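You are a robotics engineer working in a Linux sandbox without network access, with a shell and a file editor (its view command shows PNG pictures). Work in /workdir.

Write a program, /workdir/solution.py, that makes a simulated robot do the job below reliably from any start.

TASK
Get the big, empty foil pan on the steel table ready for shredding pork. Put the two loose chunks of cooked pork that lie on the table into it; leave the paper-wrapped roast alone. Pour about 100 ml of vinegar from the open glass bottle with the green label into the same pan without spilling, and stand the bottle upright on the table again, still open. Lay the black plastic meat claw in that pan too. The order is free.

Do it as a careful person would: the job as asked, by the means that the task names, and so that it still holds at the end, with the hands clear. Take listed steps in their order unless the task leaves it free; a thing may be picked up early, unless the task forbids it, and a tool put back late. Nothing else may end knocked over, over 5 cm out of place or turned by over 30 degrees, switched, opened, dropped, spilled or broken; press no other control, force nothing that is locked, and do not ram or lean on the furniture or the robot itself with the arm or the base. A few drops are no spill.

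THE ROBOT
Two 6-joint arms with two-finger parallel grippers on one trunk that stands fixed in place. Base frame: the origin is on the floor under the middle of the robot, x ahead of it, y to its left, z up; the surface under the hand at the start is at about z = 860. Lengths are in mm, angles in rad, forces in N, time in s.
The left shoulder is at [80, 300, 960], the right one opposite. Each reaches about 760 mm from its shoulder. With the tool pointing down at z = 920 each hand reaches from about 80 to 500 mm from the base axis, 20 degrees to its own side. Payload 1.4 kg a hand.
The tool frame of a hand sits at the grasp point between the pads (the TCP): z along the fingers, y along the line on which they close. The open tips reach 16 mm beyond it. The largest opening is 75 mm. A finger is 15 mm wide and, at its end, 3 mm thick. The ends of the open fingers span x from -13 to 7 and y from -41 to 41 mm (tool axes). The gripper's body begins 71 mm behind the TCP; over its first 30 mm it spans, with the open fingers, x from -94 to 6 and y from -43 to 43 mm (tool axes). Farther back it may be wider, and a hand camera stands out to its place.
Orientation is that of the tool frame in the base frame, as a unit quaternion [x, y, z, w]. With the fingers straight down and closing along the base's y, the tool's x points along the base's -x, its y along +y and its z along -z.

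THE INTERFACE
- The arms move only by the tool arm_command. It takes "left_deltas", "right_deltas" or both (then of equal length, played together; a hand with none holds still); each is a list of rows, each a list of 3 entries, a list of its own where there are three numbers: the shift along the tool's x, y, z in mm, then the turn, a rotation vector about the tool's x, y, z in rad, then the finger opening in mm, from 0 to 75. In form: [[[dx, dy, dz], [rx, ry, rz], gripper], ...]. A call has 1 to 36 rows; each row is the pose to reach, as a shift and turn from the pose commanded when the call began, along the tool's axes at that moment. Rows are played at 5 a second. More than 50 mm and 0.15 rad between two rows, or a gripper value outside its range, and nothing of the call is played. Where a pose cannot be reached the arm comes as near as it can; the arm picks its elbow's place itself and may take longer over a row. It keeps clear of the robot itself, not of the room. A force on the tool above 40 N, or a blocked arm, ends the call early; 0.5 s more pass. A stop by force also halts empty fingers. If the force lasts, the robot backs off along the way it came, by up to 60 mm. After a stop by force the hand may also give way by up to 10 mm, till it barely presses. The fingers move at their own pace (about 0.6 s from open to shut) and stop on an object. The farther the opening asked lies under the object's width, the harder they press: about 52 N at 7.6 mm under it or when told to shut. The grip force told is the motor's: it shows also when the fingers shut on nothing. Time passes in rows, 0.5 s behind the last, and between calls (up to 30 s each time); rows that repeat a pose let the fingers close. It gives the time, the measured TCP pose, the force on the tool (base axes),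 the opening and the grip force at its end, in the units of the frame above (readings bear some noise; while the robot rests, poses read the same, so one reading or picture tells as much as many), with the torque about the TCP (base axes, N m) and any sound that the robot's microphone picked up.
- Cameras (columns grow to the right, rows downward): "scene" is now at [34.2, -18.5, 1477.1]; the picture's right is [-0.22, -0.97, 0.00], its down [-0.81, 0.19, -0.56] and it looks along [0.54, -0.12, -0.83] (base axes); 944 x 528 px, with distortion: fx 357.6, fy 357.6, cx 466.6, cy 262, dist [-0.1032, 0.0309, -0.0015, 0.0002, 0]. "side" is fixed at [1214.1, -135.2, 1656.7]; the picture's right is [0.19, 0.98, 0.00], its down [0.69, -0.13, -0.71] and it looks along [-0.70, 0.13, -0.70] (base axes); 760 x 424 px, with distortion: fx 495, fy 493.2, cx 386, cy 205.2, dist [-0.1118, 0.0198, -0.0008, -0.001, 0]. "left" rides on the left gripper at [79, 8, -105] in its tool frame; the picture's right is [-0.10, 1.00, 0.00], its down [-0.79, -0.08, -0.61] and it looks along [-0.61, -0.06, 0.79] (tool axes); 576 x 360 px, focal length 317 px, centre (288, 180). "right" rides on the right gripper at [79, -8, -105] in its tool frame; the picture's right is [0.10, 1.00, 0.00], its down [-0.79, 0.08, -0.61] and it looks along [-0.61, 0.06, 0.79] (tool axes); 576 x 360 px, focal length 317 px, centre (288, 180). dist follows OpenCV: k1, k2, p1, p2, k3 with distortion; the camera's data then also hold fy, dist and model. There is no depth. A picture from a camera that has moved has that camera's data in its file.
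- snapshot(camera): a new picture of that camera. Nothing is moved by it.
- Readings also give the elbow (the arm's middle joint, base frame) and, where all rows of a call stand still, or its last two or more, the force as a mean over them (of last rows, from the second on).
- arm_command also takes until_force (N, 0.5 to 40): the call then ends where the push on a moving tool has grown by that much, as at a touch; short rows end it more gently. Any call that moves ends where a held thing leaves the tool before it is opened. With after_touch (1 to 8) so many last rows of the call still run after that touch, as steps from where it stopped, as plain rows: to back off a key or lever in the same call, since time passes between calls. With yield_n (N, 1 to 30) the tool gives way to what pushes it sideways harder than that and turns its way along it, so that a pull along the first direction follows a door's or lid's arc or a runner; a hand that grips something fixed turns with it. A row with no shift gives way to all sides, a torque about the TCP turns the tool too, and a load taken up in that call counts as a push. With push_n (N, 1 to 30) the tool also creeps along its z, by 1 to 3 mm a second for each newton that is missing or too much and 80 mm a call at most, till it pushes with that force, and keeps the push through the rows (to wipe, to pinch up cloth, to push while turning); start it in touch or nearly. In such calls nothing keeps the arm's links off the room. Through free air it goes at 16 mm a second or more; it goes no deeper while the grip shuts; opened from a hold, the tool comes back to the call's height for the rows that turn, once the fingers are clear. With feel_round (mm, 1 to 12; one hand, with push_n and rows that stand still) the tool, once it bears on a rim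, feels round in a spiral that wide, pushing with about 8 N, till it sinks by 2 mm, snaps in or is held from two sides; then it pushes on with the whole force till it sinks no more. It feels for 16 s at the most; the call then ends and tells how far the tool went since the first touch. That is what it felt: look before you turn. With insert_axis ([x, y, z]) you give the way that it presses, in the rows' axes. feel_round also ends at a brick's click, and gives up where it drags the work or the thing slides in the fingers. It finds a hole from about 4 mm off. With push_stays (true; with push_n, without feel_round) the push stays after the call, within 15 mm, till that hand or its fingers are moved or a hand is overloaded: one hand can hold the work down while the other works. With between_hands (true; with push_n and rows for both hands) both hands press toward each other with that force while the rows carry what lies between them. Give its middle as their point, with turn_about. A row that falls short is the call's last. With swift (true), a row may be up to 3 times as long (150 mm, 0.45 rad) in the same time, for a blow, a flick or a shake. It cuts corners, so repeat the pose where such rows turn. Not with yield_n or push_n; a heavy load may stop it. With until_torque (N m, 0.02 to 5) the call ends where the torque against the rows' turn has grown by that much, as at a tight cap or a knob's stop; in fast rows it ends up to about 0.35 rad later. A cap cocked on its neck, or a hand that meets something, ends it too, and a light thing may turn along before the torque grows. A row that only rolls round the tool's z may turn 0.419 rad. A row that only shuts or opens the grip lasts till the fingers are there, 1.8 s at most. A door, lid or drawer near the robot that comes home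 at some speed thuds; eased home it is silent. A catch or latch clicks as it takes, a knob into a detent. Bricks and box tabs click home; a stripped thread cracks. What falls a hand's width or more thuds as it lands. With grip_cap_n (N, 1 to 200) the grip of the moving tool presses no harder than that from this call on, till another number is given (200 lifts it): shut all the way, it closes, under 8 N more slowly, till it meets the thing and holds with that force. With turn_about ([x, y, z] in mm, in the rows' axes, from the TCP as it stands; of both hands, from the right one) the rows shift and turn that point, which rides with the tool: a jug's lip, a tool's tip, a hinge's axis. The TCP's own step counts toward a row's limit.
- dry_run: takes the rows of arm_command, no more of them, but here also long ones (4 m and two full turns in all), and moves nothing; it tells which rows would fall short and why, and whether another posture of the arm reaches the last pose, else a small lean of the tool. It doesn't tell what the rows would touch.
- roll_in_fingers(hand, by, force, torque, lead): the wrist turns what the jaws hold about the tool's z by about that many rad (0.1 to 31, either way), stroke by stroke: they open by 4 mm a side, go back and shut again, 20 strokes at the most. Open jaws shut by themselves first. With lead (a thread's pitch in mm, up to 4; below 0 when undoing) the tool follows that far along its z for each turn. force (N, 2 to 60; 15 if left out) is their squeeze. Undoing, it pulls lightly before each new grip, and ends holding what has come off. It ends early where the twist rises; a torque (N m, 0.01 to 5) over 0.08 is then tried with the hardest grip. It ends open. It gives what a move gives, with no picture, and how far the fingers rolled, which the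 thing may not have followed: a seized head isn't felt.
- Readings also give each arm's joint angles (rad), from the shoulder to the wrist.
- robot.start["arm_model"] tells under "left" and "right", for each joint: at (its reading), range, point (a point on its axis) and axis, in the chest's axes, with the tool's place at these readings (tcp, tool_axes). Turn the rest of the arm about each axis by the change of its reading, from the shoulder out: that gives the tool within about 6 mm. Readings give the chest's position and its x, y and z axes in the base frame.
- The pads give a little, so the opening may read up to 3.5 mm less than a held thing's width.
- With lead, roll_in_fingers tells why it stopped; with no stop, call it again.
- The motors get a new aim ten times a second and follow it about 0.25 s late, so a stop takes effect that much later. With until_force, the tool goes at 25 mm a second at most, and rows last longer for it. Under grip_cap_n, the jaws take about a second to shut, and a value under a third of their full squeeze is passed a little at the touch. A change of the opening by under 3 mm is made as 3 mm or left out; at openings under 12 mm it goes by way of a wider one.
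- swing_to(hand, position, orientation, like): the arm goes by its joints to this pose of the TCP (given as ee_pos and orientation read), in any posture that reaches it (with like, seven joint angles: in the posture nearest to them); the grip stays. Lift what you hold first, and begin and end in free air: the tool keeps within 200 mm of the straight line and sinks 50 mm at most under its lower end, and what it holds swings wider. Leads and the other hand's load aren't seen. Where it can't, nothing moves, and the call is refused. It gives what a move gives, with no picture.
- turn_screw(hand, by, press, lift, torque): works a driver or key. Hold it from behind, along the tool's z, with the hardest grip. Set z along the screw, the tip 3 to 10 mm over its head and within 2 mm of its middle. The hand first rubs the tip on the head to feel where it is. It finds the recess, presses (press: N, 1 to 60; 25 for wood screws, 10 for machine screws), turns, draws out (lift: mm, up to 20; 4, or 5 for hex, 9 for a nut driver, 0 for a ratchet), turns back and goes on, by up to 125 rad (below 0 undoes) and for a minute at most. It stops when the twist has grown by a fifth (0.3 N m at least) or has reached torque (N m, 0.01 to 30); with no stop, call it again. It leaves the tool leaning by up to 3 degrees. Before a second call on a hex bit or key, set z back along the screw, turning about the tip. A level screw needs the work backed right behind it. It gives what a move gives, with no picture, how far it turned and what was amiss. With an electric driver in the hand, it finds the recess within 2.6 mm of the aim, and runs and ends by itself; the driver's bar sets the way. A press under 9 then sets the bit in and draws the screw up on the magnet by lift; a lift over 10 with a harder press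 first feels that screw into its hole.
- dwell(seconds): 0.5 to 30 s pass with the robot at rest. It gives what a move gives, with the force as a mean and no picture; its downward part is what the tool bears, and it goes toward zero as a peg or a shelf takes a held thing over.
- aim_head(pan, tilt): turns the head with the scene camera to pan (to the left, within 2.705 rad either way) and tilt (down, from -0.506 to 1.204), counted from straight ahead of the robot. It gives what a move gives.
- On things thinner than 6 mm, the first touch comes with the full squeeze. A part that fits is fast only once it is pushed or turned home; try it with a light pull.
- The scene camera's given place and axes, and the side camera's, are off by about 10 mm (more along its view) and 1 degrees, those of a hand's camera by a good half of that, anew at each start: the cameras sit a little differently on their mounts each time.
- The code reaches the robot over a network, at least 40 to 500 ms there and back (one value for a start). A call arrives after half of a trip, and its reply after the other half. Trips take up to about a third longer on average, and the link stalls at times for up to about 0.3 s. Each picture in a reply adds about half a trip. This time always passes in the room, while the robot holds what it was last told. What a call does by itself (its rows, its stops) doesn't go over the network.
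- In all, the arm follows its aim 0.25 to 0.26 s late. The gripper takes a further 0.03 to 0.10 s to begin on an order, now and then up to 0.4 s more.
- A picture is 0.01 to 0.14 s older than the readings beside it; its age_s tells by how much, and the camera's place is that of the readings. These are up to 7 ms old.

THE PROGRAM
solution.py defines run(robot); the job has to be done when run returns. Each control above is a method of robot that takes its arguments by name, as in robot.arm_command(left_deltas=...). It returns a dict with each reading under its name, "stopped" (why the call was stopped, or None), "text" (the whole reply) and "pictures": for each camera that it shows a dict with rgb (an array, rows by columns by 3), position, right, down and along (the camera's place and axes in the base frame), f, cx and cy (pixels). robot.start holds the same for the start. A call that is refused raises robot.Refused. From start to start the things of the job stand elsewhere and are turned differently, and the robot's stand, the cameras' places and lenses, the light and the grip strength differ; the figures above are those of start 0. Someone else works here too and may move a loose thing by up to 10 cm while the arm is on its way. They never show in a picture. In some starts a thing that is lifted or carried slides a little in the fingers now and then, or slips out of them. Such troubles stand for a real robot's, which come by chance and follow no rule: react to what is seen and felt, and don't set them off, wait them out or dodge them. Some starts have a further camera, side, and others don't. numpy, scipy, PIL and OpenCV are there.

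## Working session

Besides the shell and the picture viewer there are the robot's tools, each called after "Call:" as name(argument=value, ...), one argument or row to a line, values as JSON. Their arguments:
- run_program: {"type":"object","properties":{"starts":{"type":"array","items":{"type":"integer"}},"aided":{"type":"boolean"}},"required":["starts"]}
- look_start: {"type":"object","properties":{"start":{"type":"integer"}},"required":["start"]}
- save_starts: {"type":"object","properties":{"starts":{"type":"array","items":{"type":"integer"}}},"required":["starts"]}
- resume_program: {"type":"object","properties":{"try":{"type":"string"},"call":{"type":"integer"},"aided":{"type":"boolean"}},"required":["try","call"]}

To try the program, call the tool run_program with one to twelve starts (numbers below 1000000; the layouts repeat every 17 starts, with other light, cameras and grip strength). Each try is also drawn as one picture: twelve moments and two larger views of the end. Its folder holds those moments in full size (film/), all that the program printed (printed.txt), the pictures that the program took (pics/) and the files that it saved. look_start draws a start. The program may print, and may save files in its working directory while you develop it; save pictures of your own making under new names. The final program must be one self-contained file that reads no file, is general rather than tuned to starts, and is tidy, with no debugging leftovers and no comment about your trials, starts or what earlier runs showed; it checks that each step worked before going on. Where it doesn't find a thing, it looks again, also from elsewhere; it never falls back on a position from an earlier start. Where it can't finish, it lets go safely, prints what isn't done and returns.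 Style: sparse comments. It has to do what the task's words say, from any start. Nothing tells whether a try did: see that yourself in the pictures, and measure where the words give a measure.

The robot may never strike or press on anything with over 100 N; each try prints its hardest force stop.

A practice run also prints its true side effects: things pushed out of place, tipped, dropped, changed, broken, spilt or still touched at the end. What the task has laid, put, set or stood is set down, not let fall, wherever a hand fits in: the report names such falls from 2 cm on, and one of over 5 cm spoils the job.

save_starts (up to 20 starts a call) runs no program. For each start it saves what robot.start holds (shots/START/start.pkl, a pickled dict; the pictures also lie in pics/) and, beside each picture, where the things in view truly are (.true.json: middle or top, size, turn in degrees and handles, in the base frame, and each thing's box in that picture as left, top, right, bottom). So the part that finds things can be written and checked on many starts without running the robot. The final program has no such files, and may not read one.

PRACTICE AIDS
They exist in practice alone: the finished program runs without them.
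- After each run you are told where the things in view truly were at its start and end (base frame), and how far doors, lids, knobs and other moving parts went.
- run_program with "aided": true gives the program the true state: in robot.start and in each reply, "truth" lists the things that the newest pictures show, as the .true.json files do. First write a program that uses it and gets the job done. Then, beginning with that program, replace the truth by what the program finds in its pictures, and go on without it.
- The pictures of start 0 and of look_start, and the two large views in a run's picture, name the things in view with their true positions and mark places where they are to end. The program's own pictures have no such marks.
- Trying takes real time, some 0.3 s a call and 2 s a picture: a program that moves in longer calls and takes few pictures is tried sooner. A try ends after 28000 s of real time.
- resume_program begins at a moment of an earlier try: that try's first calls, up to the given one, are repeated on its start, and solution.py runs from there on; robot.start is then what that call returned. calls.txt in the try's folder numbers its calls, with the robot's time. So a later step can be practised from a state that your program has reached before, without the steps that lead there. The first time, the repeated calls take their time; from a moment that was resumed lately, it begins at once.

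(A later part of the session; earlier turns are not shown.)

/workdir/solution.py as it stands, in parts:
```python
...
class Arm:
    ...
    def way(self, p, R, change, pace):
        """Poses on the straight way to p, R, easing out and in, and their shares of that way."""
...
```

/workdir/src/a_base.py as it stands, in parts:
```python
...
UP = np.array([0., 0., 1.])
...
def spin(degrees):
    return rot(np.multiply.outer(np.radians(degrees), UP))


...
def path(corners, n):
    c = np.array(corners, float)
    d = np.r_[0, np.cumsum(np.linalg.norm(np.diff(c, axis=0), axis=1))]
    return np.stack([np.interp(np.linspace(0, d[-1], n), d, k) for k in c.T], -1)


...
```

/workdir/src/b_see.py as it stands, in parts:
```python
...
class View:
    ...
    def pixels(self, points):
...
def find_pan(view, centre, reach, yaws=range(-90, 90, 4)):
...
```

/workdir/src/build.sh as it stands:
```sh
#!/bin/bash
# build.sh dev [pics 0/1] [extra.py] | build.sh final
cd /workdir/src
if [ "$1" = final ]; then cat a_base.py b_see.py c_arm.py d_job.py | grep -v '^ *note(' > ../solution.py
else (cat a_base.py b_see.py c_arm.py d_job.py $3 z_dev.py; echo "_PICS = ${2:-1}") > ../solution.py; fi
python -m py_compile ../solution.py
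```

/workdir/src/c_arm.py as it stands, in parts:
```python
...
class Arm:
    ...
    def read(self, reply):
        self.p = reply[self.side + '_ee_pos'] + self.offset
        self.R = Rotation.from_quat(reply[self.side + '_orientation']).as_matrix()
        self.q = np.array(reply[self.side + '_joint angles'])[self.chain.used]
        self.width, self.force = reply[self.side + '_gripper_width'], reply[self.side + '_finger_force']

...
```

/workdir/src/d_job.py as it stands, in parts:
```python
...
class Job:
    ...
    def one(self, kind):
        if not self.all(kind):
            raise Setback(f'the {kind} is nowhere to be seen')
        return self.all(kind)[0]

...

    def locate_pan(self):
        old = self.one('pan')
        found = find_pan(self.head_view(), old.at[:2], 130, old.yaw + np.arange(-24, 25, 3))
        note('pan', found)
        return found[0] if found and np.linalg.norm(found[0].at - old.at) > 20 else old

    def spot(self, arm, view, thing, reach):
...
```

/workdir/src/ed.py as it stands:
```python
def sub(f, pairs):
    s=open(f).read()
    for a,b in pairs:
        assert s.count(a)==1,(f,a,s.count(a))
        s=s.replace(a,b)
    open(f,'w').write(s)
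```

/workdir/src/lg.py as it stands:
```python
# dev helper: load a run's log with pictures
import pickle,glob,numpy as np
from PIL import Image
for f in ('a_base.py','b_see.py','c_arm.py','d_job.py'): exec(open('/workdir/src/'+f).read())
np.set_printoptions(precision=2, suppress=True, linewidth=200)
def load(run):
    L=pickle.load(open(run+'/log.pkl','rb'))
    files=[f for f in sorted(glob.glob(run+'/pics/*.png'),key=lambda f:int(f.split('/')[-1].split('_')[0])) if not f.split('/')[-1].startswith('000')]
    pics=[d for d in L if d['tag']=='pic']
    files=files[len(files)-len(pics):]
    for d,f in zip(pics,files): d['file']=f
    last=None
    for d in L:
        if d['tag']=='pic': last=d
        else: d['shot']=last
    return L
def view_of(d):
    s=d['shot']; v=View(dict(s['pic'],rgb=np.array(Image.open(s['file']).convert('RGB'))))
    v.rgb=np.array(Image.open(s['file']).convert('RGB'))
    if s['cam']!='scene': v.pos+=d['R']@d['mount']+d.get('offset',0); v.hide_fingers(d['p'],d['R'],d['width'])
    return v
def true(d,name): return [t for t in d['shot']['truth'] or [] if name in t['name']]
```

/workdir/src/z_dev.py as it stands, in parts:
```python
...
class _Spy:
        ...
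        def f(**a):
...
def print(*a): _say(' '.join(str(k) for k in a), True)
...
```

Call:
run_program(
  starts=[431,438,441,442,443,444],
  aided=true,
)

```text
start 431: the program ran to its end; ended at 240 s after 119 calls; force stops 0; side effects: none; picture: runs/031_start431/film.png
truly, at the start (base frame, mm): piece of pork middle [436.0, -260.0, 885.0], turned 0.0 degrees; big foil pan middle [630.0, -10.0, 900.0], turned 0.0 degrees; piece of pork middle [432.0, -380.0, 887.0], turned 0.0 degrees; condiment bottle middle [550.0, 280.0, 976.0], turned 0.0 degrees; carving table top [800.0, 250.0, 860.0], turned 0.0 degrees; meat claw middle [632.0, -266.0, 871.0], turned 8.0 degrees; lid middle [420.0, 250.0, 869.0], turned 0.0 degrees; middle table drawer middle [511.0, 250.0, 719.0], slid to 0.0 (shut 0.0, open 380.0); right table drawer middle [511.0, -440.0, 719.0], slid to 0.0 (shut 0.0, open 380.0); kitchen scale middle [700.0, -470.0, 869.0], turned -90.0 degrees
truly, at the end (base frame, mm): piece of pork middle [481.0, -63.0, 889.0], turned 11.0 degrees; big foil pan middle [625.0, -13.0, 900.0], turned 1.0 degrees; piece of pork middle [470.0, 30.0, 891.0], turned 98.0 degrees; condiment bottle middle [550.0, 280.0, 976.0], turned 0.0 degrees; carving table top [800.0, 250.0, 860.0], turned 0.0 degrees; meat claw middle [613.0, -25.0, 875.0], turned 5.0 degrees; lid middle [420.0, 250.0, 869.0], turned 0.0 degrees; right table drawer middle [511.0, -440.0, 719.0], slid to 0.0 (shut 0.0, open 380.0); kitchen scale tare button middle [614.0, -525.0, 879.0], slid to -0.0 (shut 0.0, open 2.0)
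truly, parts that move: middle table drawer slides from 0 (shut) to 380 (open) mm: 0 at the start, 0 to 0 on the way, 0 at the end; right table drawer slides from 0 (shut) to 380 (open) mm: 0 at the start, 0 to 0 on the way, 0 at the end; kitchen scale tare button slides from 0 (shut) to 2 (open) mm: -0 at the start, -0 to -0 on the way, -0 at the end
Setback: stopped in row 6 (right hand): the held thing left the tool; the commanded pose is now the measured one
['100 ml of vinegar in the pan (0 ml poured)']

start 438: the program ran to its end; ended at 629 s after 351 calls; force stops 0; side effects: pork right piece11 was dropped, not set down; picture: runs/031_start438/film.png
truly, at the start (base frame, mm): piece of pork middle [436.0, -160.0, 885.0], turned 0.0 degrees; big foil pan middle [630.0, 90.0, 900.0], turned 0.0 degrees; piece of pork middle [432.0, -280.0, 887.0], turned 0.0 degrees; condiment bottle middle [550.0, 380.0, 976.0], turned 0.0 degrees; carving table top [800.0, 350.0, 860.0], turned 0.0 degrees; meat claw middle [632.0, -166.0, 871.0], turned 8.0 degrees; lid middle [420.0, 350.0, 869.0], turned 0.0 degrees; middle table drawer middle [511.0, 350.0, 719.0], slid to 0.0 (shut 0.0, open 380.0); right table drawer middle [511.0, -340.0, 719.0], slid to 0.0 (shut 0.0, open 380.0); kitchen scale middle [700.0, -370.0, 869.0], turned -90.0 degrees
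truly, at the end (base frame, mm): piece of pork middle [429.0, 26.0, 889.0], turned 89.0 degrees; big foil pan middle [628.0, 87.0, 900.0], turned 0.0 degrees; piece of pork middle [531.0, 24.0, 891.0], turned 16.0 degrees; condiment bottle middle [550.0, 380.0, 976.0], turned 0.0 degrees; carving table top [800.0, 350.0, 860.0], turned 0.0 degrees; meat claw middle [654.0, 93.0, 875.0], turned 20.0 degrees; lid middle [420.0, 350.0, 869.0], turned 0.0 degrees; kitchen scale tare button middle [614.0, -425.0, 879.0], slid to -0.0 (shut 0.0, open 2.0)
truly, parts that move: middle table drawer slides from 0 (shut) to 380 (open) mm: 0 at the start, 0 to 0 on the way, 0 at the end; right table drawer slides from 0 (shut) to 380 (open) mm: 0 at the start, 0 to 0 on the way, 0 at the end; kitchen scale tare button slides from 0 (shut) to 2 (open) mm: -0 at the start, -0 to -0 on the way, -0 at the end
#82 TEXT None ['heard: thud']
DROP 33.0 [('piece', [429, 26, 889], 0), ('piece', [531, 24, 891], 0), ('meat ', [654, 93, 875], 0)]
Setback: test drop
Setback: the pork is not where it was
Setback: the pork is not where it was
Setback: the pork is not where it was
Setback: the pork is not where it was
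Setback: the pork is not where it was
Setback: the pork is not where it was
Setback: the pork is not where it was
Setback: the pork is not where it was
Setback: the pork is not where it was
Setback: the pork is not where it was
Setback: the pork is not where it was
Setback: the pork is not where it was
['both chunks of pork set down in the pan', '100 ml of vinegar in the pan (0 ml poured)']

start 441: the program ran to its end; ended at 212 s after 126 calls; force stops 0; side effects: none; picture: runs/031_start441/film.png
truly, at the start (base frame, mm): piece of pork middle [436.0, -260.0, 885.0], turned 0.0 degrees; big foil pan middle [630.0, -10.0, 900.0], turned 0.0 degrees; piece of pork middle [432.0, -380.0, 887.0], turned 0.0 degrees; condiment bottle middle [550.0, 280.0, 976.0], turned 0.0 degrees; carving table top [800.0, 250.0, 860.0], turned 0.0 degrees; meat claw middle [632.0, -266.0, 871.0], turned 8.0 degrees; lid middle [420.0, 250.0, 869.0], turned 0.0 degrees; middle table drawer middle [511.0, 250.0, 719.0], slid to 0.0 (shut 0.0, open 380.0); right table drawer middle [511.0, -440.0, 719.0], slid to 0.0 (shut 0.0, open 380.0); kitchen scale middle [700.0, -470.0, 869.0], turned -90.0 degrees
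truly, at the end (base frame, mm): piece of pork middle [457.0, -89.0, 888.0], turned -67.0 degrees; big foil pan middle [597.0, -11.0, 899.0], turned 1.0 degrees; piece of pork middle [398.0, -22.0, 891.0], turned 173.0 degrees; condiment bottle middle [550.0, 280.0, 976.0], turned 0.0 degrees; carving table top [800.0, 250.0, 860.0], turned 0.0 degrees; meat claw middle [597.0, -42.0, 875.0], turned 4.0 degrees; lid middle [420.0, 250.0, 869.0], turned 0.0 degrees; right table drawer middle [511.0, -440.0, 719.0], slid to 0.0 (shut 0.0, open 380.0); kitchen scale tare button middle [614.0, -525.0, 879.0], slid to -0.0 (shut 0.0, open 2.0)
truly, parts that move: middle table drawer slides from 0 (shut) to 380 (open) mm: 0 at the start, 0 to 0 on the way, 0 at the end; right table drawer slides from 0 (shut) to 380 (open) mm: 0 at the start, 0 to 0 on the way, 0 at the end; kitchen scale tare button slides from 0 (shut) to 2 (open) mm: -0 at the start, -0 to -0 on the way, -0 at the end
DROP 33.0 [('piece', [483, -87, 889], 0), ('piece', [476, 5, 891], 0), ('meat ', [625, -43, 875], 0)]
Setback: test drop
['100 ml of vinegar in the pan (0 ml poured)']

start 442: the program ran to its end; ended at 231 s after 114 calls; force stops 0; side effects: none; picture: runs/031_start442/film.png
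truly, at the start (base frame, mm): piece of pork middle [436.0, -260.0, 885.0], turned 0.0 degrees; big foil pan middle [630.0, -10.0, 900.0], turned 0.0 degrees; piece of pork middle [432.0, -380.0, 887.0], turned 0.0 degrees; condiment bottle middle [550.0, 280.0, 976.0], turned 0.0 degrees; carving table top [800.0, 250.0, 860.0], turned 0.0 degrees; meat claw middle [632.0, -266.0, 871.0], turned 8.0 degrees; lid middle [420.0, 250.0, 869.0], turned 0.0 degrees; middle table drawer middle [511.0, 250.0, 719.0], slid to 0.0 (shut 0.0, open 380.0); right table drawer middle [511.0, -440.0, 719.0], slid to 0.0 (shut 0.0, open 380.0); kitchen scale middle [700.0, -470.0, 869.0], turned -90.0 degrees
truly, at the end (base frame, mm): piece of pork middle [483.0, 25.0, 889.0], turned 82.0 degrees; big foil pan middle [624.0, -15.0, 900.0], turned 1.0 degrees; piece of pork middle [480.0, -76.0, 891.0], turned 133.0 degrees; condiment bottle middle [550.0, 280.0, 976.0], turned 0.0 degrees; carving table top [800.0, 250.0, 860.0], turned 0.0 degrees; meat claw middle [613.0, -38.0, 875.0], turned 3.0 degrees; lid middle [420.0, 250.0, 869.0], turned 0.0 degrees; right table drawer middle [511.0, -440.0, 719.0], slid to 0.0 (shut 0.0, open 380.0); kitchen scale tare button middle [614.0, -525.0, 879.0], slid to -0.0 (shut 0.0, open 2.0)
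truly, parts that move: middle table drawer slides from 0 (shut) to 380 (open) mm: 0 at the start, 0 to 0 on the way, 0 at the end; right table drawer slides from 0 (shut) to 380 (open) mm: 0 at the start, 0 to 0 on the way, 0 at the end; kitchen scale tare button slides from 0 (shut) to 2 (open) mm: -0 at the start, -0 to -0 on the way, -0 at the end
#56 TEXT stopped in row 6 (right hand): the held thing left the tool; the commanded pose is now the measured one ['heard: thud']
Setback: stopped in row 6 (right hand): the held thing left the tool; the commanded pose is now the measured one
['100 ml of vinegar in the pan (0 ml poured)']

start 443: the program ran to its end; ended at 234 s after 130 calls; force stops 0; side effects: none; picture: runs/031_start443/film.png
truly, at the start (base frame, mm): piece of pork middle [436.0, -260.0, 885.0], turned 0.0 degrees; big foil pan middle [630.0, -10.0, 900.0], turned 0.0 degrees; piece of pork middle [432.0, -380.0, 887.0], turned 0.0 degrees; condiment bottle middle [550.0, 280.0, 976.0], turned 0.0 degrees; carving table top [800.0, 250.0, 860.0], turned 0.0 degrees; meat claw middle [632.0, -266.0, 871.0], turned 8.0 degrees; lid middle [420.0, 250.0, 869.0], turned 0.0 degrees; middle table drawer middle [511.0, 250.0, 719.0], slid to 0.0 (shut 0.0, open 380.0); right table drawer middle [511.0, -440.0, 719.0], slid to 0.0 (shut 0.0, open 380.0); kitchen scale middle [700.0, -470.0, 869.0], turned -90.0 degrees
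truly, at the end (base frame, mm): piece of pork middle [510.0, -53.0, 889.0], turned -61.0 degrees; big foil pan middle [630.0, -9.0, 900.0], turned 0.0 degrees; piece of pork middle [484.0, 56.0, 891.0], turned 93.0 degrees; condiment bottle middle [550.0, 280.0, 976.0], turned 0.0 degrees; carving table top [800.0, 250.0, 860.0], turned 0.0 degrees; meat claw middle [646.0, -28.0, 875.0], turned 2.0 degrees; lid middle [420.0, 250.0, 869.0], turned 0.0 degrees; right table drawer middle [511.0, -440.0, 719.0], slid to 0.0 (shut 0.0, open 380.0); kitchen scale tare button middle [614.0, -525.0, 879.0], slid to -0.0 (shut 0.0, open 2.0)
truly, parts that move: middle table drawer slides from 0 (shut) to 380 (open) mm: 0 at the start, 0 to 0 on the way, 0 at the end; right table drawer slides from 0 (shut) to 380 (open) mm: 0 at the start, 0 to 0 on the way, 0 at the end; kitchen scale tare button slides from 0 (shut) to 2 (open) mm: -0 at the start, -0 to -0 on the way, -0 at the end
#61 TEXT None ['heard: thud']
DROP 33.0 [('piece', [481, -88, 889], 0), ('piece', [432, -380, 887], 0), ('meat ', [646, -29, 875], 0)]
Setback: test drop
['100 ml of vinegar in the pan (0 ml poured)']

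start 444: the program ran to its end; ended at 215 s after 132 calls; force stops 0; side effects: none; picture: runs/031_start444/film.png
truly, at the start (base frame, mm): piece of pork middle [436.0, -260.0, 885.0], turned 0.0 degrees; big foil pan middle [630.0, -10.0, 900.0], turned 0.0 degrees; piece of pork middle [432.0, -380.0, 887.0], turned 0.0 degrees; condiment bottle middle [550.0, 280.0, 976.0], turned 0.0 degrees; carving table top [800.0, 250.0, 860.0], turned 0.0 degrees; meat claw middle [632.0, -266.0, 871.0], turned 8.0 degrees; lid middle [420.0, 250.0, 869.0], turned 0.0 degrees; middle table drawer middle [511.0, 250.0, 719.0], slid to 0.0 (shut 0.0, open 380.0); right table drawer middle [511.0, -440.0, 719.0], slid to 0.0 (shut 0.0, open 380.0); kitchen scale middle [700.0, -470.0, 869.0], turned -90.0 degrees
truly, at the end (base frame, mm): piece of pork middle [484.0, 29.0, 889.0], turned 79.0 degrees; big foil pan middle [630.0, -12.0, 900.0], turned 0.0 degrees; piece of pork middle [484.0, -66.0, 891.0], turned 81.0 degrees; condiment bottle middle [550.0, 280.0, 976.0], turned 0.0 degrees; carving table top [800.0, 250.0, 860.0], turned 0.0 degrees; meat claw middle [613.0, -38.0, 875.0], turned 2.0 degrees; lid middle [420.0, 250.0, 869.0], turned 0.0 degrees; right table drawer middle [511.0, -440.0, 719.0], slid to 0.0 (shut 0.0, open 380.0); kitchen scale tare button middle [614.0, -525.0, 879.0], slid to -0.0 (shut 0.0, open 2.0)
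truly, parts that move: middle table drawer slides from 0 (shut) to 380 (open) mm: 0 at the start, 0 to 0 on the way, 0 at the end; right table drawer slides from 0 (shut) to 380 (open) mm: 0 at the start, 0 to 0 on the way, 0 at the end; kitchen scale tare button slides from 0 (shut) to 2 (open) mm: -0 at the start, -0 to -0 on the way, -0 at the end
#57 TEXT None ['heard: thud']
DROP 33.0 [('piece', [519, 58, 889], 0), ('piece', [432, -380, 887], 0), ('meat ', [613, -37, 875], 0)]
Setback: test drop
Setback: the pork is not where it was
['100 ml of vinegar in the pan (0 ml poured)']
```

```bash
cd /workdir/runs; f(){ awk -v a=$2 '/^DROP/{n++} n>=a' 031_start$1/notes.txt | grep -v "parked\|TEXT\|height\|align" | sed 's/ bottle([^)]*)//; s/ load.*//' | cut -c1-170 | head -$3; echo; }; f 441 1 20; f 438 1 14; cd ../src; python - <<'EOF'
exec(open('lg.py').read())
L=load('../runs/031_start441')
for d in L:
    if d['tag']=='pic' and d['n']>85 and d['truth']: print(d['n'],d['cam'],d['file'][-13:],[(t['name'][:4],[int(c) for c in t['centre'][:2]]) for t in d['truth'] if 'piece' in t['name'] or 'pan' in t['name']])
L=load('../runs/031_start438'); print([d['file'][-13:] for d in L if d['tag']=='pic' and 86<d['n']<125 and d['cam']=='right'])
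EOF
```

```text
DROP 33.0 [('piece', [483, -87, 889], 0), ('piece', [476, 5, 891], 0), ('meat ', [625, -43, 875], 0)]
Setback: test drop
#91 t153 survey [pan(619,-21 y1 s0.66) claw(564,-48 y0 s0.43) pork(480,-2 y-54 s0.48) pork(478,-88 y-72 s0.40)]
#91 t153 plans [[4.400 pork]]
#91 t153 place 14.722 [pork(474,12 y-10 s0.48)]
#91 t153 pick pork(480,-2 y-54 s0.48)
#94 t160 spot pork(480,-2 y-54 s0.48) [pork(482,20 y-60 s0.46)] | p[ 452.3  -21.1 1003. ] e[-0.8  0.8  0. ] r[-0.2  0.2  0.2] w75.1 f0
#98 t164 spot pork(482,20 y-60 s0.48) [pork(480,20 y-60 s0.48)] | p[471.9  14.3 943.3] e[0.2 0.3 0.3] r[ 0.2  0.  -0.2] w75.1 f0
#100 t165 spot pork(480,20 y-60 s0.48) [pork(480,20 y-60 s0.47)] | p[470.1  14.5 941.5] e[ 0.   0.3 -1.5] r[ 0.1  0.3 -0.2] w75.1 f0
#104 t169 down  | p[479.2  20.4 893.1] e[-0.4  0.3  0.1] r[-0.4  0.3  0.1] w75.1 f0
#105 t172 shut  | p[479.1  20.3 890.1] e[-0.5  0.2 -2.9] r[-0.5  0.4  0.3] w53.4 f8
#106 t176 lifted  | p[ 478.4   19.3 1009.8] e[ -0.7  -1.  -15.3] r[-1.5  1.6  0.2] w53.4 f8
#108 t177 pan [pan(537,-27 y1 s0.31)]
#108 t177 place 10.503 [pork(405,7 y-14 s0.48)]
#108 t177 release 0 0 0 [402.65  -1.1  890.14]
#109 t181 over pan(619,-16 y1 s0.66) | p[ 405.6   -2.  1014.1] e[  2.9  -0.9 -11. ] r[-1.2  0.8 -0.1] w53.4 f8
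#113 t186 placed  | p[403.5  -5.7 888.1] e[ 0.8 -4.6 -3. ] r[-4.3  3.   0.1] w53.4 f9
#114 t188 open  | p[405.   -5.7 889.3] e[ 2.3 -4.6 -1.8] r[-4.   2.6  0.1] w71.3 f0
#119 t198 survey [pan(553,-18 y3 s0.68) claw(537,-42 y0 s0.41) pork(452,-82 y-66 s0.39)]
#121 t201 survey [pan(553,-18 y3 s0.68) claw(537,-42 y0 s0.41) pork(452,-82 y-66 s0.39)]

DROP 33.0 [('piece', [429, 26, 889], 0), ('piece', [531, 24, 891], 0), ('meat ', [654, 93, 875], 0)]
Setback: test drop
#97 t167 survey [pan(617,74 y-0 s0.74) claw(597,66 y18 s0.35) pork(538,15 y24 s0.49)]
#99 t170 survey [pan(617,74 y-0 s0.74) claw(597,66 y18 s0.35) pork(538,15 y24 s0.49)]
#101 t172 survey [pan(617,74 y-0 s0.74) claw(597,66 y18 s0.35) pork(538,15 y24 s0.49)]
#104 t180 survey [pan(617,74 y-0 s0.74) claw(597,66 y18 s0.35) pork(538,15 y24 s0.49)]
#107 t188 survey [pan(617,74 y-0 s0.74) claw(597,66 y18 s0.35) pork(552,5 y24 s0.35) pork(435,18 y-90 s0.30)]
#107 t188 plans [[7.200 pork]]
#107 t188 place 19.488 [pork(473,99 y-0 s0.30)]
#107 t188 pick pork(435,18 y-90 s0.30)
#109 t193 spot pork(435,18 y-90 s0.30) [pork(453,27 y30 s0.23)] | p[ 404.4   16.5 1004.3] e[ 2.6 -2.   1.3] r[ 0.5 -0.3 -0.6] w74.7 f0
#114 t197 spot pork(453,27 y-60 s0.30) [pork(432,18 y-90 s0.22)] | p[441.   25.4 943.3] e[-0.2 -0.4  0.3] r[ 0.1  0.2 -0.1] w74.7 f0
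Setback: the pork is not where it was
#118 t204 survey [pan(617,74 y-0 s0.74) claw(597,66 y18 s0.34) pork(538,15 y24 s0.49)]

86 scene 106_scene.png [('piec', [483, -87]), ('big ', [630, -12]), ('piec', [476, 5])]
91 scene 112_scene.png [('piec', [483, -87]), ('big ', [630, -12]), ('piec', [476, 5])]
94 right 115_right.png [('piec', [483, -87]), ('big ', [630, -12]), ('piec', [476, 5])]
98 right 120_right.png [('piec', [483, -87]), ('big ', [630, -12]), ('piec', [476, 5])]
100 right 122_right.png [('piec', [483, -87]), ('big ', [630, -12]), ('piec', [476, 5])]
108 scene 131_scene.png [('piec', [483, -87]), ('big ', [630, -12]), ('piec', [475, 7])]
119 scene 144_scene.png [('piec', [457, -89]), ('big ', [597, -11]), ('piec', [398, -22])]
121 scene 146_scene.png [('piec', [457, -89]), ('big ', [597, -11]), ('piec', [398, -22])]
123 scene 148_scene.png [('piec', [457, -89]), ('big ', [597, -11]), ('piec', [398, -22])]
125 right 150_right.png [('piec', [457, -89]), ('big ', [597, -11]), ('piec', [398, -22])]
['125_right.png', '132_right.png', '138_right.png', '148_right.png']
```

```bash
cd /workdir/src; cat > t63.py <<'EOF'
exec(open('lg.py').read())
import re
def note(*a,**k): pass
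rat=[]
for r in sorted(glob.glob('../runs/02[5-9]*')+glob.glob('../runs/03*')):
    old=None
    for l in open(r+'/notes.txt'):
        m=re.search(r'pan\((-?\d+),(-?\d+) y(-?\d+) s([\d.]+)\)',l)
        if not m: continue
        v=np.array(m.groups(),float)
        if ' survey ' in l: old=v
        elif re.search(r't\d+ pan ',l): rat.append((round(v[3]/old[3],2),round(np.linalg.norm(v[:2]-old[:2])),r[8:]))
rat.sort(); print(len(rat),rat[:12]); print(sorted(rat,key=lambda k:-k[1])[:12])
L=load('../runs/031_start441'); ims=[]
for d in L:
    if (d['tag'],d['n']) in (('pan',108),('survey',119)):
        v=view_of(d); f=find_pan(v,(570,0),(250,600))[0]; print(f); im=v.rgb.copy()
        c=f.at+80*UP+path([[265,165,0],[-265,165,0],[-265,-165,0],[265,-165,0],[265,165,0]],80)@spin(f.yaw).T
        for u in v.pixels(c): cv2.circle(im,tuple(u.astype(int).tolist()),1,(255,0,0),-1)
        ims.append(cv2.resize(im[130:440,330:650],None,fx=1.6,fy=1.6))
Image.fromarray(np.hstack(ims)).save('/tmp/m2.png')
EOF
python t63.py
```

```text
253 [(np.float64(0.44), 8, '031_start444'), (np.float64(0.47), 82, '031_start441'), (np.float64(0.62), 6, '030_start431'), (np.float64(0.67), 7, '030_start439'), (np.float64(0.68), 2, '030_start431'), (np.float64(0.68), 7, '031_start431'), (np.float64(0.7), 9, '030_start438'), (np.float64(0.71), 6, '030_start432'), (np.float64(0.71), 10, '030_start430'), (np.float64(0.72), 4, '030_start440'), (np.float64(0.73), 2, '030_start437'), (np.float64(0.76), 2, '030_start437')]
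[(np.float64(0.47), 82, '031_start441'), (np.float64(0.97), 35, '030_start438'), (np.float64(0.97), 32, '031_start438'), (np.float64(0.97), 28, '030_start431'), (np.float64(0.97), 28, '031_start431'), (np.float64(0.97), 28, '031_start441'), (np.float64(0.95), 27, '029_start420'), (np.float64(1.0), 25, '029_start417'), (np.float64(0.97), 22, '027_start328'), (np.float64(1.01), 22, '027_start345'), (np.float64(1.01), 21, '027_start349'), (np.float64(0.93), 20, '031_start443')]
Thing(kind='pan', at=array([520.44, -17.8 , 860.  ]), yaw=np.float64(0.9475999333264218), score=0.3099465072154999, rolled=False)
Thing(kind='pan', at=array([566.53,  -7.2 , 860.  ]), yaw=np.float64(2.679825223397019), score=0.6736310720443726, rolled=False)
```

View /tmp/m2.png

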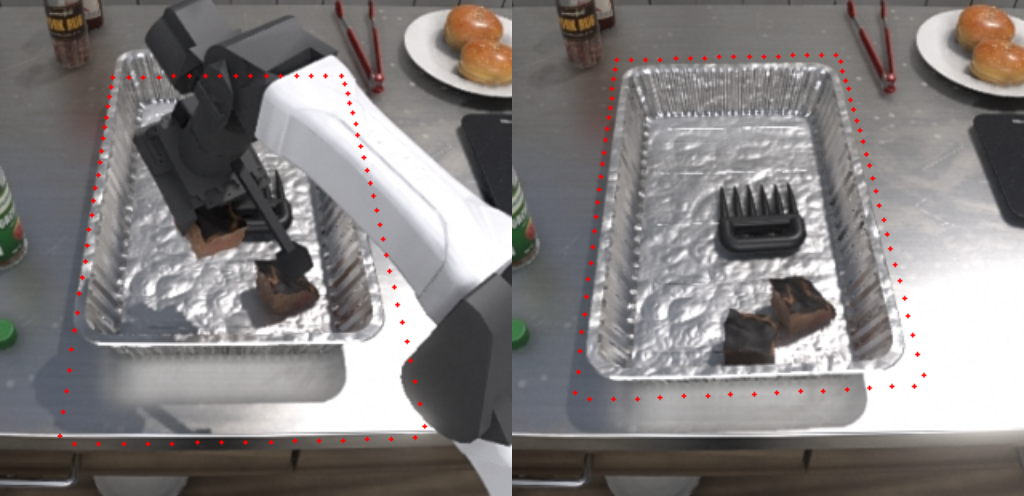

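```bash
cd /workdir/src && python - <<'EOF'
from ed import sub
sub('d_job.py',[
("""    def locate_pan(self):
        old = self.one('pan')
""","""    def locate_pan(self):
        \"\"\"The pan, in a new place only if it shows there clearly: an arm may be in the way.\"\"\"
        old = self.one('pan')
"""),
("""        return found[0] if found and np.linalg.norm(found[0].at - old.at) > 20 else old
""","""        return next((pan for pan in found if pan.score > .8 * old.score and np.linalg.norm(pan.at - old.at) > 20), old)
"""),
])
EOF
sed -i "s/glob.glob('..\/runs\/02\[5-9\]\*')+glob.glob('..\/runs\/03\*')/glob.glob('..\/runs\/02[5-9]*')/; /^L=load/,\$d" t63.py; python t63.py | head -1 | sed 's/np.float64//g'; ./build.sh final && awk 'length>120{print FNR": "length}' ../solution.py; ./build.sh dev 0; cp d_job.py ../dev/d_job_v9.py; cp b_see.py ../dev/b_see_v10.py
```

```text
192 [((0.91), 4, '027_start352'), ((0.92), 1, '025_start309'), ((0.94), 3, '029_start407'), ((0.94), 4, '029_start401'), ((0.95), 0, '025_start306'), ((0.95), 0, '025_start39'), ((0.95), 2, '027_start332'), ((0.95), 6, '029_start422'), ((0.95), 19, '027_start341'), ((0.95), 27, '029_start420'), ((0.96), 0, '026_start315'), ((0.96), 0, '026_start318')]
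```

Call:
run_program(
  starts=[401,450,451,454,455,456,457,458],
  aided=true,
)

```text
start 401: the program ran to its end; ended at 285 s after 155 calls; force stops 0; side effects: none; picture: runs/032_start401/film.png
truly, at the start (base frame, mm): piece of pork middle [436.0, -260.0, 885.0], turned 0.0 degrees; big foil pan middle [630.0, -10.0, 900.0], turned 0.0 degrees; piece of pork middle [432.0, -380.0, 887.0], turned 0.0 degrees; condiment bottle middle [550.0, 280.0, 976.0], turned 0.0 degrees; carving table top [800.0, 250.0, 860.0], turned 0.0 degrees; meat claw middle [632.0, -266.0, 871.0], turned 8.0 degrees; lid middle [420.0, 250.0, 869.0], turned 0.0 degrees; middle table drawer middle [511.0, 250.0, 719.0], slid to 0.0 (shut 0.0, open 380.0); right table drawer middle [511.0, -440.0, 719.0], slid to 0.0 (shut 0.0, open 380.0); kitchen scale tare button middle [614.0, -525.0, 879.0], slid to -0.0 (shut 0.0, open 2.0); kitchen scale middle [700.0, -470.0, 869.0], turned -90.0 degrees
truly, at the end (base frame, mm): piece of pork middle [487.0, -59.0, 889.0], turned 4.0 degrees; big foil pan middle [628.0, -9.0, 900.0], turned 0.0 degrees; piece of pork middle [468.0, 37.0, 891.0], turned 92.0 degrees; condiment bottle middle [552.0, 276.0, 976.0], turned -6.0 degrees; carving table top [800.0, 250.0, 860.0], turned 0.0 degrees; meat claw middle [616.0, -17.0, 875.0], turned 7.0 degrees; lid middle [420.0, 250.0, 869.0], turned 0.0 degrees; right table drawer middle [511.0, -440.0, 719.0], slid to 0.0 (shut 0.0, open 380.0); kitchen scale tare button middle [614.0, -525.0, 879.0], slid to -0.0 (shut 0.0, open 2.0)
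truly, parts that move: middle table drawer slides from 0 (shut) to 380 (open) mm: 0 at the start, 0 to 0 on the way, 0 at the end; right table drawer slides from 0 (shut) to 380 (open) mm: 0 at the start, 0 to 0 on the way, 0 at the end; kitchen scale tare button slides from 0 (shut) to 2 (open) mm: -0 at the start, -0 to -0 on the way, -0 at the end
Done, with 95 ml of vinegar.

start 450: the program ran to its end; ended at 269 s after 148 calls; force stops 0; side effects: none; picture: runs/032_start450/film.png
truly, at the start (base frame, mm): piece of pork middle [436.0, -260.0, 885.0], turned 0.0 degrees; big foil pan middle [630.0, -10.0, 900.0], turned 0.0 degrees; piece of pork middle [432.0, -380.0, 887.0], turned 0.0 degrees; condiment bottle middle [550.0, 280.0, 976.0], turned 0.0 degrees; carving table top [800.0, 250.0, 860.0], turned 0.0 degrees; meat claw middle [632.0, -266.0, 871.0], turned 8.0 degrees; lid middle [420.0, 250.0, 869.0], turned 0.0 degrees; middle table drawer middle [511.0, 250.0, 719.0], slid to 0.0 (shut 0.0, open 380.0); right table drawer middle [511.0, -440.0, 719.0], slid to 0.0 (shut 0.0, open 380.0); kitchen scale tare button middle [614.0, -525.0, 879.0], slid to -0.0 (shut 0.0, open 2.0); kitchen scale middle [700.0, -470.0, 869.0], turned -90.0 degrees
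truly, at the end (base frame, mm): piece of pork middle [498.0, -61.0, 889.0], turned 2.0 degrees; big foil pan middle [626.0, -10.0, 900.0], turned 0.0 degrees; piece of pork middle [485.0, 20.0, 891.0], turned 72.0 degrees; condiment bottle middle [553.0, 279.0, 976.0], turned -8.0 degrees; carving table top [800.0, 250.0, 860.0], turned 0.0 degrees; meat claw middle [617.0, -25.0, 875.0], turned 5.0 degrees; lid middle [420.0, 250.0, 869.0], turned 0.0 degrees; right table drawer middle [511.0, -440.0, 719.0], slid to 0.0 (shut 0.0, open 380.0); kitchen scale tare button middle [614.0, -525.0, 879.0], slid to -0.0 (shut 0.0, open 2.0)
truly, parts that move: middle table drawer slides from 0 (shut) to 380 (open) mm: 0 at the start, 0 to 0 on the way, 0 at the end; right table drawer slides from 0 (shut) to 380 (open) mm: 0 at the start, 0 to 0 on the way, 0 at the end; kitchen scale tare button slides from 0 (shut) to 2 (open) mm: -0 at the start, -0 to -0 on the way, -0 at the end
Done, with 98 ml of vinegar.

start 451: the program ran to its end; ended at 328 s after 150 calls; force stops 0; side effects: none; picture: runs/032_start451/film.png
truly, at the start (base frame, mm): piece of pork middle [436.0, -160.0, 885.0], turned 0.0 degrees; big foil pan middle [630.0, 90.0, 900.0], turned 0.0 degrees; piece of pork middle [432.0, -280.0, 887.0], turned 0.0 degrees; condiment bottle middle [550.0, 380.0, 976.0], turned 0.0 degrees; carving table top [800.0, 350.0, 860.0], turned 0.0 degrees; meat claw middle [632.0, -166.0, 871.0], turned 8.0 degrees; lid middle [420.0, 350.0, 869.0], turned 0.0 degrees; middle table drawer middle [511.0, 350.0, 719.0], slid to 0.0 (shut 0.0, open 380.0); right table drawer middle [511.0, -340.0, 719.0], slid to 0.0 (shut 0.0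, open 380.0); kitchen scale tare button middle [614.0, -425.0, 879.0], slid to -0.0 (shut 0.0, open 2.0); kitchen scale middle [700.0, -370.0, 869.0], turned -90.0 degrees
truly, at the end (base frame, mm): piece of pork middle [481.0, 147.0, 889.0], turned 73.0 degrees; big foil pan middle [624.0, 87.0, 900.0], turned 0.0 degrees; piece of pork middle [546.0, 39.0, 891.0], turned 10.0 degrees; condiment bottle middle [553.0, 379.0, 976.0], turned 0.0 degrees; carving table top [800.0, 350.0, 860.0], turned 0.0 degrees; meat claw middle [637.0, 98.0, 875.0], turned 23.0 degrees; lid middle [420.0, 350.0, 869.0], turned 0.0 degrees; kitchen scale tare button middle [614.0, -425.0, 879.0], slid to -0.0 (shut 0.0, open 2.0)
truly, parts that move: middle table drawer slides from 0 (shut) to 380 (open) mm: 0 at the start, 0 to 0 on the way, 0 at the end; right table drawer slides from 0 (shut) to 380 (open) mm: 0 at the start, 0 to 0 on the way, 0 at the end; kitchen scale tare button slides from 0 (shut) to 2 (open) mm: -0 at the start, -0 to -0 on the way, -0 at the end
Done, with 95 ml of vinegar.

start 454: the program ran to its end; ended at 405 s after 194 calls; force stops 0; side effects: none; picture: runs/032_start454/film.png
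truly, at the start (base frame, mm): piece of pork middle [436.0, -360.0, 885.0], turned 0.0 degrees; big foil pan middle [630.0, -110.0, 900.0], turned 0.0 degrees; piece of pork middle [432.0, -480.0, 887.0], turned 0.0 degrees; condiment bottle middle [550.0, 180.0, 976.0], turned 0.0 degrees; carving table top [800.0, 150.0, 860.0], turned 0.0 degrees; meat claw middle [632.0, -366.0, 871.0], turned 8.0 degrees; lid middle [420.0, 150.0, 869.0], turned 0.0 degrees; middle table drawer middle [511.0, 150.0, 719.0], slid to 0.0 (shut 0.0, open 380.0); right table drawer middle [511.0, -540.0, 719.0], slid to 0.0 (shut 0.0, open 380.0)
truly, at the end (base frame, mm): piece of pork middle [486.0, -44.0, 889.0], turned 89.0 degrees; big foil pan middle [628.0, -111.0, 900.0], turned 0.0 degrees; piece of pork middle [479.0, -148.0, 891.0], turned 3.0 degrees; condiment bottle middle [551.0, 181.0, 976.0], turned 3.0 degrees; carving table top [800.0, 150.0, 860.0], turned 0.0 degrees; meat claw middle [641.0, -104.0, 875.0], turned 13.0 degrees; lid middle [420.0, 150.0, 869.0], turned 0.0 degrees; right table drawer middle [511.0, -540.0, 719.0], slid to 0.0 (shut 0.0, open 380.0)
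truly, parts that move: middle table drawer slides from 0 (shut) to 380 (open) mm: 0 at the start, 0 to 0 on the way, 0 at the end; right table drawer slides from 0 (shut) to 380 (open) mm: 0 at the start, 0 to 0 on the way, 0 at the end; kitchen scale tare button slides from 0 (shut) to 2 (open) mm: -0 at the start, -0 to -0 on the way, -0 at the end
Setback: stopped in row 12 (right hand): the held thing left the tool; the commanded pose is now the measured one
Setback: stopped in row 13 (right hand): the held thing left the tool; the commanded pose is now the measured one
Done, with 107 ml of vinegar.

start 455: the program ran to its end; ended at 285 s after 156 calls; force stops 0; side effects: none; picture: runs/032_start455/film.png
truly, at the start (base frame, mm): piece of pork middle [436.0, -160.0, 885.0], turned 0.0 degrees; big foil pan middle [630.0, 90.0, 900.0], turned 0.0 degrees; piece of pork middle [432.0, -280.0, 887.0], turned 0.0 degrees; condiment bottle middle [550.0, 380.0, 976.0], turned 0.0 degrees; carving table top [800.0, 350.0, 860.0], turned 0.0 degrees; meat claw middle [632.0, -166.0, 871.0], turned 8.0 degrees; lid middle [420.0, 350.0, 869.0], turned 0.0 degrees; middle table drawer middle [511.0, 350.0, 719.0], slid to 0.0 (shut 0.0, open 380.0); right table drawer middle [511.0, -340.0, 719.0], slid to 0.0 (shut 0.0, open 380.0); kitchen scale middle [700.0, -370.0, 869.0], turned -90.0 degrees
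truly, at the end (base frame, mm): piece of pork middle [477.0, 112.0, 889.0], turned 70.0 degrees; big foil pan middle [625.0, 79.0, 900.0], turned 0.0 degrees; piece of pork middle [506.0, 19.0, 891.0], turned -5.0 degrees; condiment bottle middle [552.0, 379.0, 976.0], turned 0.0 degrees; carving table top [800.0, 350.0, 860.0], turned 0.0 degrees; meat claw middle [656.0, 73.0, 875.0], turned 21.0 degrees; lid middle [420.0, 350.0, 869.0], turned 0.0 degrees; kitchen scale tare button middle [614.0, -425.0, 879.0], slid to -0.0 (shut 0.0, open 2.0)
truly, parts that move: middle table drawer slides from 0 (shut) to 380 (open) mm: 0 at the start, 0 to 0 on the way, 0 at the end; right table drawer slides from 0 (shut) to 380 (open) mm: 0 at the start, 0 to 0 on the way, 0 at the end; kitchen scale tare button slides from 0 (shut) to 2 (open) mm: -0 at the start, -0 to -0 on the way, -0 at the end
Done, with 96 ml of vinegar.

start 456: the program ran to its end; ended at 357 s after 207 calls; force stops 0; side effects: none; picture: runs/032_start456/film.png
truly, at the start (base frame, mm): piece of pork middle [436.0, -260.0, 885.0], turned 0.0 degrees; big foil pan middle [630.0, -10.0, 900.0], turned 0.0 degrees; piece of pork middle [432.0, -380.0, 887.0], turned 0.0 degrees; condiment bottle middle [550.0, 280.0, 976.0], turned 0.0 degrees; carving table top [800.0, 250.0, 860.0], turned 0.0 degrees; meat claw middle [632.0, -266.0, 871.0], turned 8.0 degrees; lid middle [420.0, 250.0, 869.0], turned 0.0 degrees; middle table drawer middle [511.0, 250.0, 719.0], slid to 0.0 (shut 0.0, open 380.0); right table drawer middle [511.0, -440.0, 719.0], slid to 0.0 (shut 0.0, open 380.0); kitchen scale tare button middle [614.0, -525.0, 879.0], slid to -0.0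 (shut 0.0, open 2.0); kitchen scale middle [700.0, -470.0, 869.0], turned -90.0 degrees
truly, at the end (base frame, mm): piece of pork middle [472.0, 38.0, 889.0], turned 90.0 degrees; big foil pan middle [623.0, -1.0, 900.0], turned -1.0 degrees; piece of pork middle [479.0, -60.0, 891.0], turned 98.0 degrees; condiment bottle middle [551.0, 275.0, 977.0], turned -7.0 degrees; carving table top [800.0, 250.0, 860.0], turned 0.0 degrees; meat claw middle [609.0, -20.0, 875.0], turned 0.0 degrees; lid middle [420.0, 250.0, 869.0], turned 0.0 degrees; right table drawer middle [511.0, -440.0, 719.0], slid to 0.0 (shut 0.0, open 380.0); kitchen scale tare button middle [614.0, -525.0, 879.0], slid to -0.0 (shut 0.0, open 2.0)
truly, parts that move: middle table drawer slides from 0 (shut) to 380 (open) mm: 0 at the start, 0 to 0 on the way, 0 at the end; right table drawer slides from 0 (shut) to 380 (open) mm: 0 at the start, 0 to 0 on the way, 0 at the end; kitchen scale tare button slides from 0 (shut) to 2 (open) mm: -0 at the start, -0 to -0 on the way, -0 at the end
Setback: stopped in row 10 (right hand): the held thing left the tool; the commanded pose is now the measured one
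Setback: stopped in row 11 (right hand): the held thing left the tool; the commanded pose is now the measured one
Setback: the pork is not where it was
Done, with 98 ml of vinegar.

start 457: the program ran to its end; ended at 279 s after 153 calls; force stops 0; side effects: none; picture: runs/032_start457/film.png
truly, at the start (base frame, mm): piece of pork middle [436.0, -260.0, 885.0], turned 0.0 degrees; big foil pan middle [630.0, -10.0, 900.0], turned 0.0 degrees; piece of pork middle [432.0, -380.0, 887.0], turned 0.0 degrees; condiment bottle middle [550.0, 280.0, 976.0], turned 0.0 degrees; carving table top [800.0, 250.0, 860.0], turned 0.0 degrees; meat claw middle [632.0, -266.0, 871.0], turned 8.0 degrees; lid middle [420.0, 250.0, 869.0], turned 0.0 degrees; middle table drawer middle [511.0, 250.0, 719.0], slid to 0.0 (shut 0.0, open 380.0); right table drawer middle [511.0, -440.0, 719.0], slid to 0.0 (shut 0.0, open 380.0); kitchen scale tare button middle [614.0, -525.0, 879.0], slid to -0.0 (shut 0.0, open 2.0); kitchen scale middle [700.0, -470.0, 869.0], turned -90.0 degrees
truly, at the end (base frame, mm): piece of pork middle [487.0, -73.0, 889.0], turned 1.0 degrees; big foil pan middle [631.0, -8.0, 900.0], turned 0.0 degrees; piece of pork middle [473.0, 31.0, 891.0], turned 96.0 degrees; condiment bottle middle [552.0, 280.0, 976.0], turned -2.0 degrees; carving table top [800.0, 250.0, 860.0], turned 0.0 degrees; meat claw middle [614.0, -20.0, 875.0], turned 7.0 degrees; lid middle [420.0, 250.0, 869.0], turned 0.0 degrees; right table drawer middle [511.0, -440.0, 719.0], slid to 0.0 (shut 0.0, open 380.0); kitchen scale tare button middle [614.0, -525.0, 879.0], slid to -0.0 (shut 0.0, open 2.0)
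truly, parts that move: middle table drawer slides from 0 (shut) to 380 (open) mm: 0 at the start, 0 to 0 on the way, 0 at the end; right table drawer slides from 0 (shut) to 380 (open) mm: 0 at the start, 0 to 0 on the way, 0 at the end; kitchen scale tare button slides from 0 (shut) to 2 (open) mm: -0 at the start, -0 to -0 on the way, -0 at the end
Done, with 101 ml of vinegar.

start 458: the program ran to its end; ended at 306 s after 160 calls; force stops 0; side effects: none; picture: runs/032_start458/film.png
truly, at the start (base frame, mm): piece of pork middle [436.0, -260.0, 885.0], turned 0.0 degrees; big foil pan middle [630.0, -10.0, 900.0], turned 0.0 degrees; piece of pork middle [432.0, -380.0, 887.0], turned 0.0 degrees; condiment bottle middle [550.0, 280.0, 976.0], turned 0.0 degrees; carving table top [800.0, 250.0, 860.0], turned 0.0 degrees; meat claw middle [632.0, -266.0, 871.0], turned 8.0 degrees; lid middle [420.0, 250.0, 869.0], turned 0.0 degrees; middle table drawer middle [511.0, 250.0, 719.0], slid to 0.0 (shut 0.0, open 380.0); right table drawer middle [511.0, -440.0, 719.0], slid to 0.0 (shut 0.0, open 380.0); kitchen scale middle [700.0, -470.0, 869.0], turned -90.0 degrees
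truly, at the end (base frame, mm): piece of pork middle [507.0, -63.0, 889.0], turned 6.0 degrees; big foil pan middle [632.0, -8.0, 900.0], turned 0.0 degrees; piece of pork middle [493.0, 23.0, 891.0], turned 71.0 degrees; condiment bottle middle [552.0, 279.0, 976.0], turned -1.0 degrees; carving table top [800.0, 250.0, 860.0], turned 0.0 degrees; meat claw middle [633.0, -32.0, 875.0], turned 3.0 degrees; lid middle [420.0, 250.0, 869.0], turned 0.0 degrees; right table drawer middle [511.0, -440.0, 719.0], slid to 0.0 (shut 0.0, open 380.0); kitchen scale tare button middle [614.0, -525.0, 879.0], slid to -0.0 (shut 0.0, open 2.0)
truly, parts that move: middle table drawer slides from 0 (shut) to 380 (open) mm: 0 at the start, 0 to 0 on the way, 0 at the end; right table drawer slides from 0 (shut) to 380 (open) mm: 0 at the start, 0 to 0 on the way, 0 at the end; kitchen scale tare button slides from 0 (shut) to 2 (open) mm: -0 at the start, -0 to -0 on the way, -0 at the end
Done, with 98 ml of vinegar.
```

```bash
cd /workdir/src && python - <<'EOF'
exec(open('lg.py').read())
L=load('../runs/032_start456'); print([(t['centre'],t['tilt']) for d in L[-4:] if d['tag']=='pic' for t in d['truth'] if 'bottle' in t['name']])
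EOF
./build.sh final && python - <<'EOF'
import ast,re,collections
src=open('/workdir/solution.py').read(); T=ast.parse(src)
loads=collections.Counter([n.id for n in ast.walk(T) if isinstance(n,ast.Name) and isinstance(n.ctx,ast.Load)]+[n.attr for n in ast.walk(T) if isinstance(n,ast.Attribute) and isinstance(n.ctx,ast.Load)])
for n in ast.walk(T):
    if isinstance(n,(ast.FunctionDef,ast.ClassDef)) and not loads[n.name] and not n.name.startswith('__'): print('unused def',n.name)
    if isinstance(n,ast.Attribute) and isinstance(n.ctx,ast.Store) and not loads[n.attr]: print('unused attr',n.attr)
    if isinstance(n,ast.FunctionDef):
        L={k.id for k in ast.walk(n) if isinstance(k,ast.Name) and isinstance(k.ctx,ast.Load)}
        S={k.id for k in ast.walk(n) if isinstance(k,ast.Name) and isinstance(k.ctx,ast.Store)}|{a.arg for a in n.args.args}
        if S-L-{'_','self'}: print(n.name,'unused',S-L-{'_','self'})
for n in T.body:
    if isinstance(n,ast.Assign):
        for k in ast.walk(n):
            if isinstance(k,ast.Name) and isinstance(k.ctx,ast.Store) and not loads[k.id]: print('unused const',k.id)
print(len(src.split('\n')),'lines'); print(re.findall(r'truth|open\(|note|pickle|debug',src))
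EOF
grep -n "#" ../solution.py | cut -c1-170; grep -n "print" ../solution.py
```

```text
[([551.0, 275.0, 977.0], 0)]
1247 lines
[]
81:# ---------------------------------------------------------------- seeing
83:# Outline of an open finger as the hand camera sees it (tool frame).
271:        # Seen from low down, a crust that slopes away shrinks to a band.
276:    # The pan's wall may hide the sides: a very clear crust with a trace of brown will do too.
455:# ---------------------------------------------------------------- moving
457:STIFFNESS = np.array([80., 80, 80, 10, 10, 10])  # N m / rad, from the shoulder out
458:CAUTION = np.array([1., 1, 7.5, 1, 1, 1])  # A nearly straight elbow makes the tool lurch.
568:            # The shortest turn passes a joint's stop: turn as the joints would.
647:            # A stop under load has moved the command by an unknown amount. The empty hand shows where it is.
670:# ---------------------------------------------------------------- planning
783:    short = 8 * (thing.kind == 'pork') * unit(R[:, 0] * [1, 1, 0])  # A chunk is held short of its middle.
855:    merit -= .4 * np.maximum(np.linalg.norm((p - arm.chain.points[0])[:, :2], axis=1) - 480, 0)  # Far out, it sags.
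859:# ---------------------------------------------------------------- the job
872:        self.homes = []  # The chunks as they lay at first.
875:        self.depth = self.label = self.seat = 0.  # The bottle's place in the fingers; seat is the label's first.
969:            arm.correct(.6 * (arm.offset + error * UP))  # The rest of that error comes from the camera's tilt.
1012:        lean = max(0, -np.degrees(np.arcsin(R[2, 0])) - 13)  # From any lower, the camera would hardly see the top.
1050:        shift = seen.at - chunk.at  # The head's error, which all that it has seen shares.
883:                print('Setback:', why)
1246:    print('Not done: ' + '; '.join(job.undone()) if job.undone() else f'Done, with {job.poured:.0f} ml of vinegar.')
```

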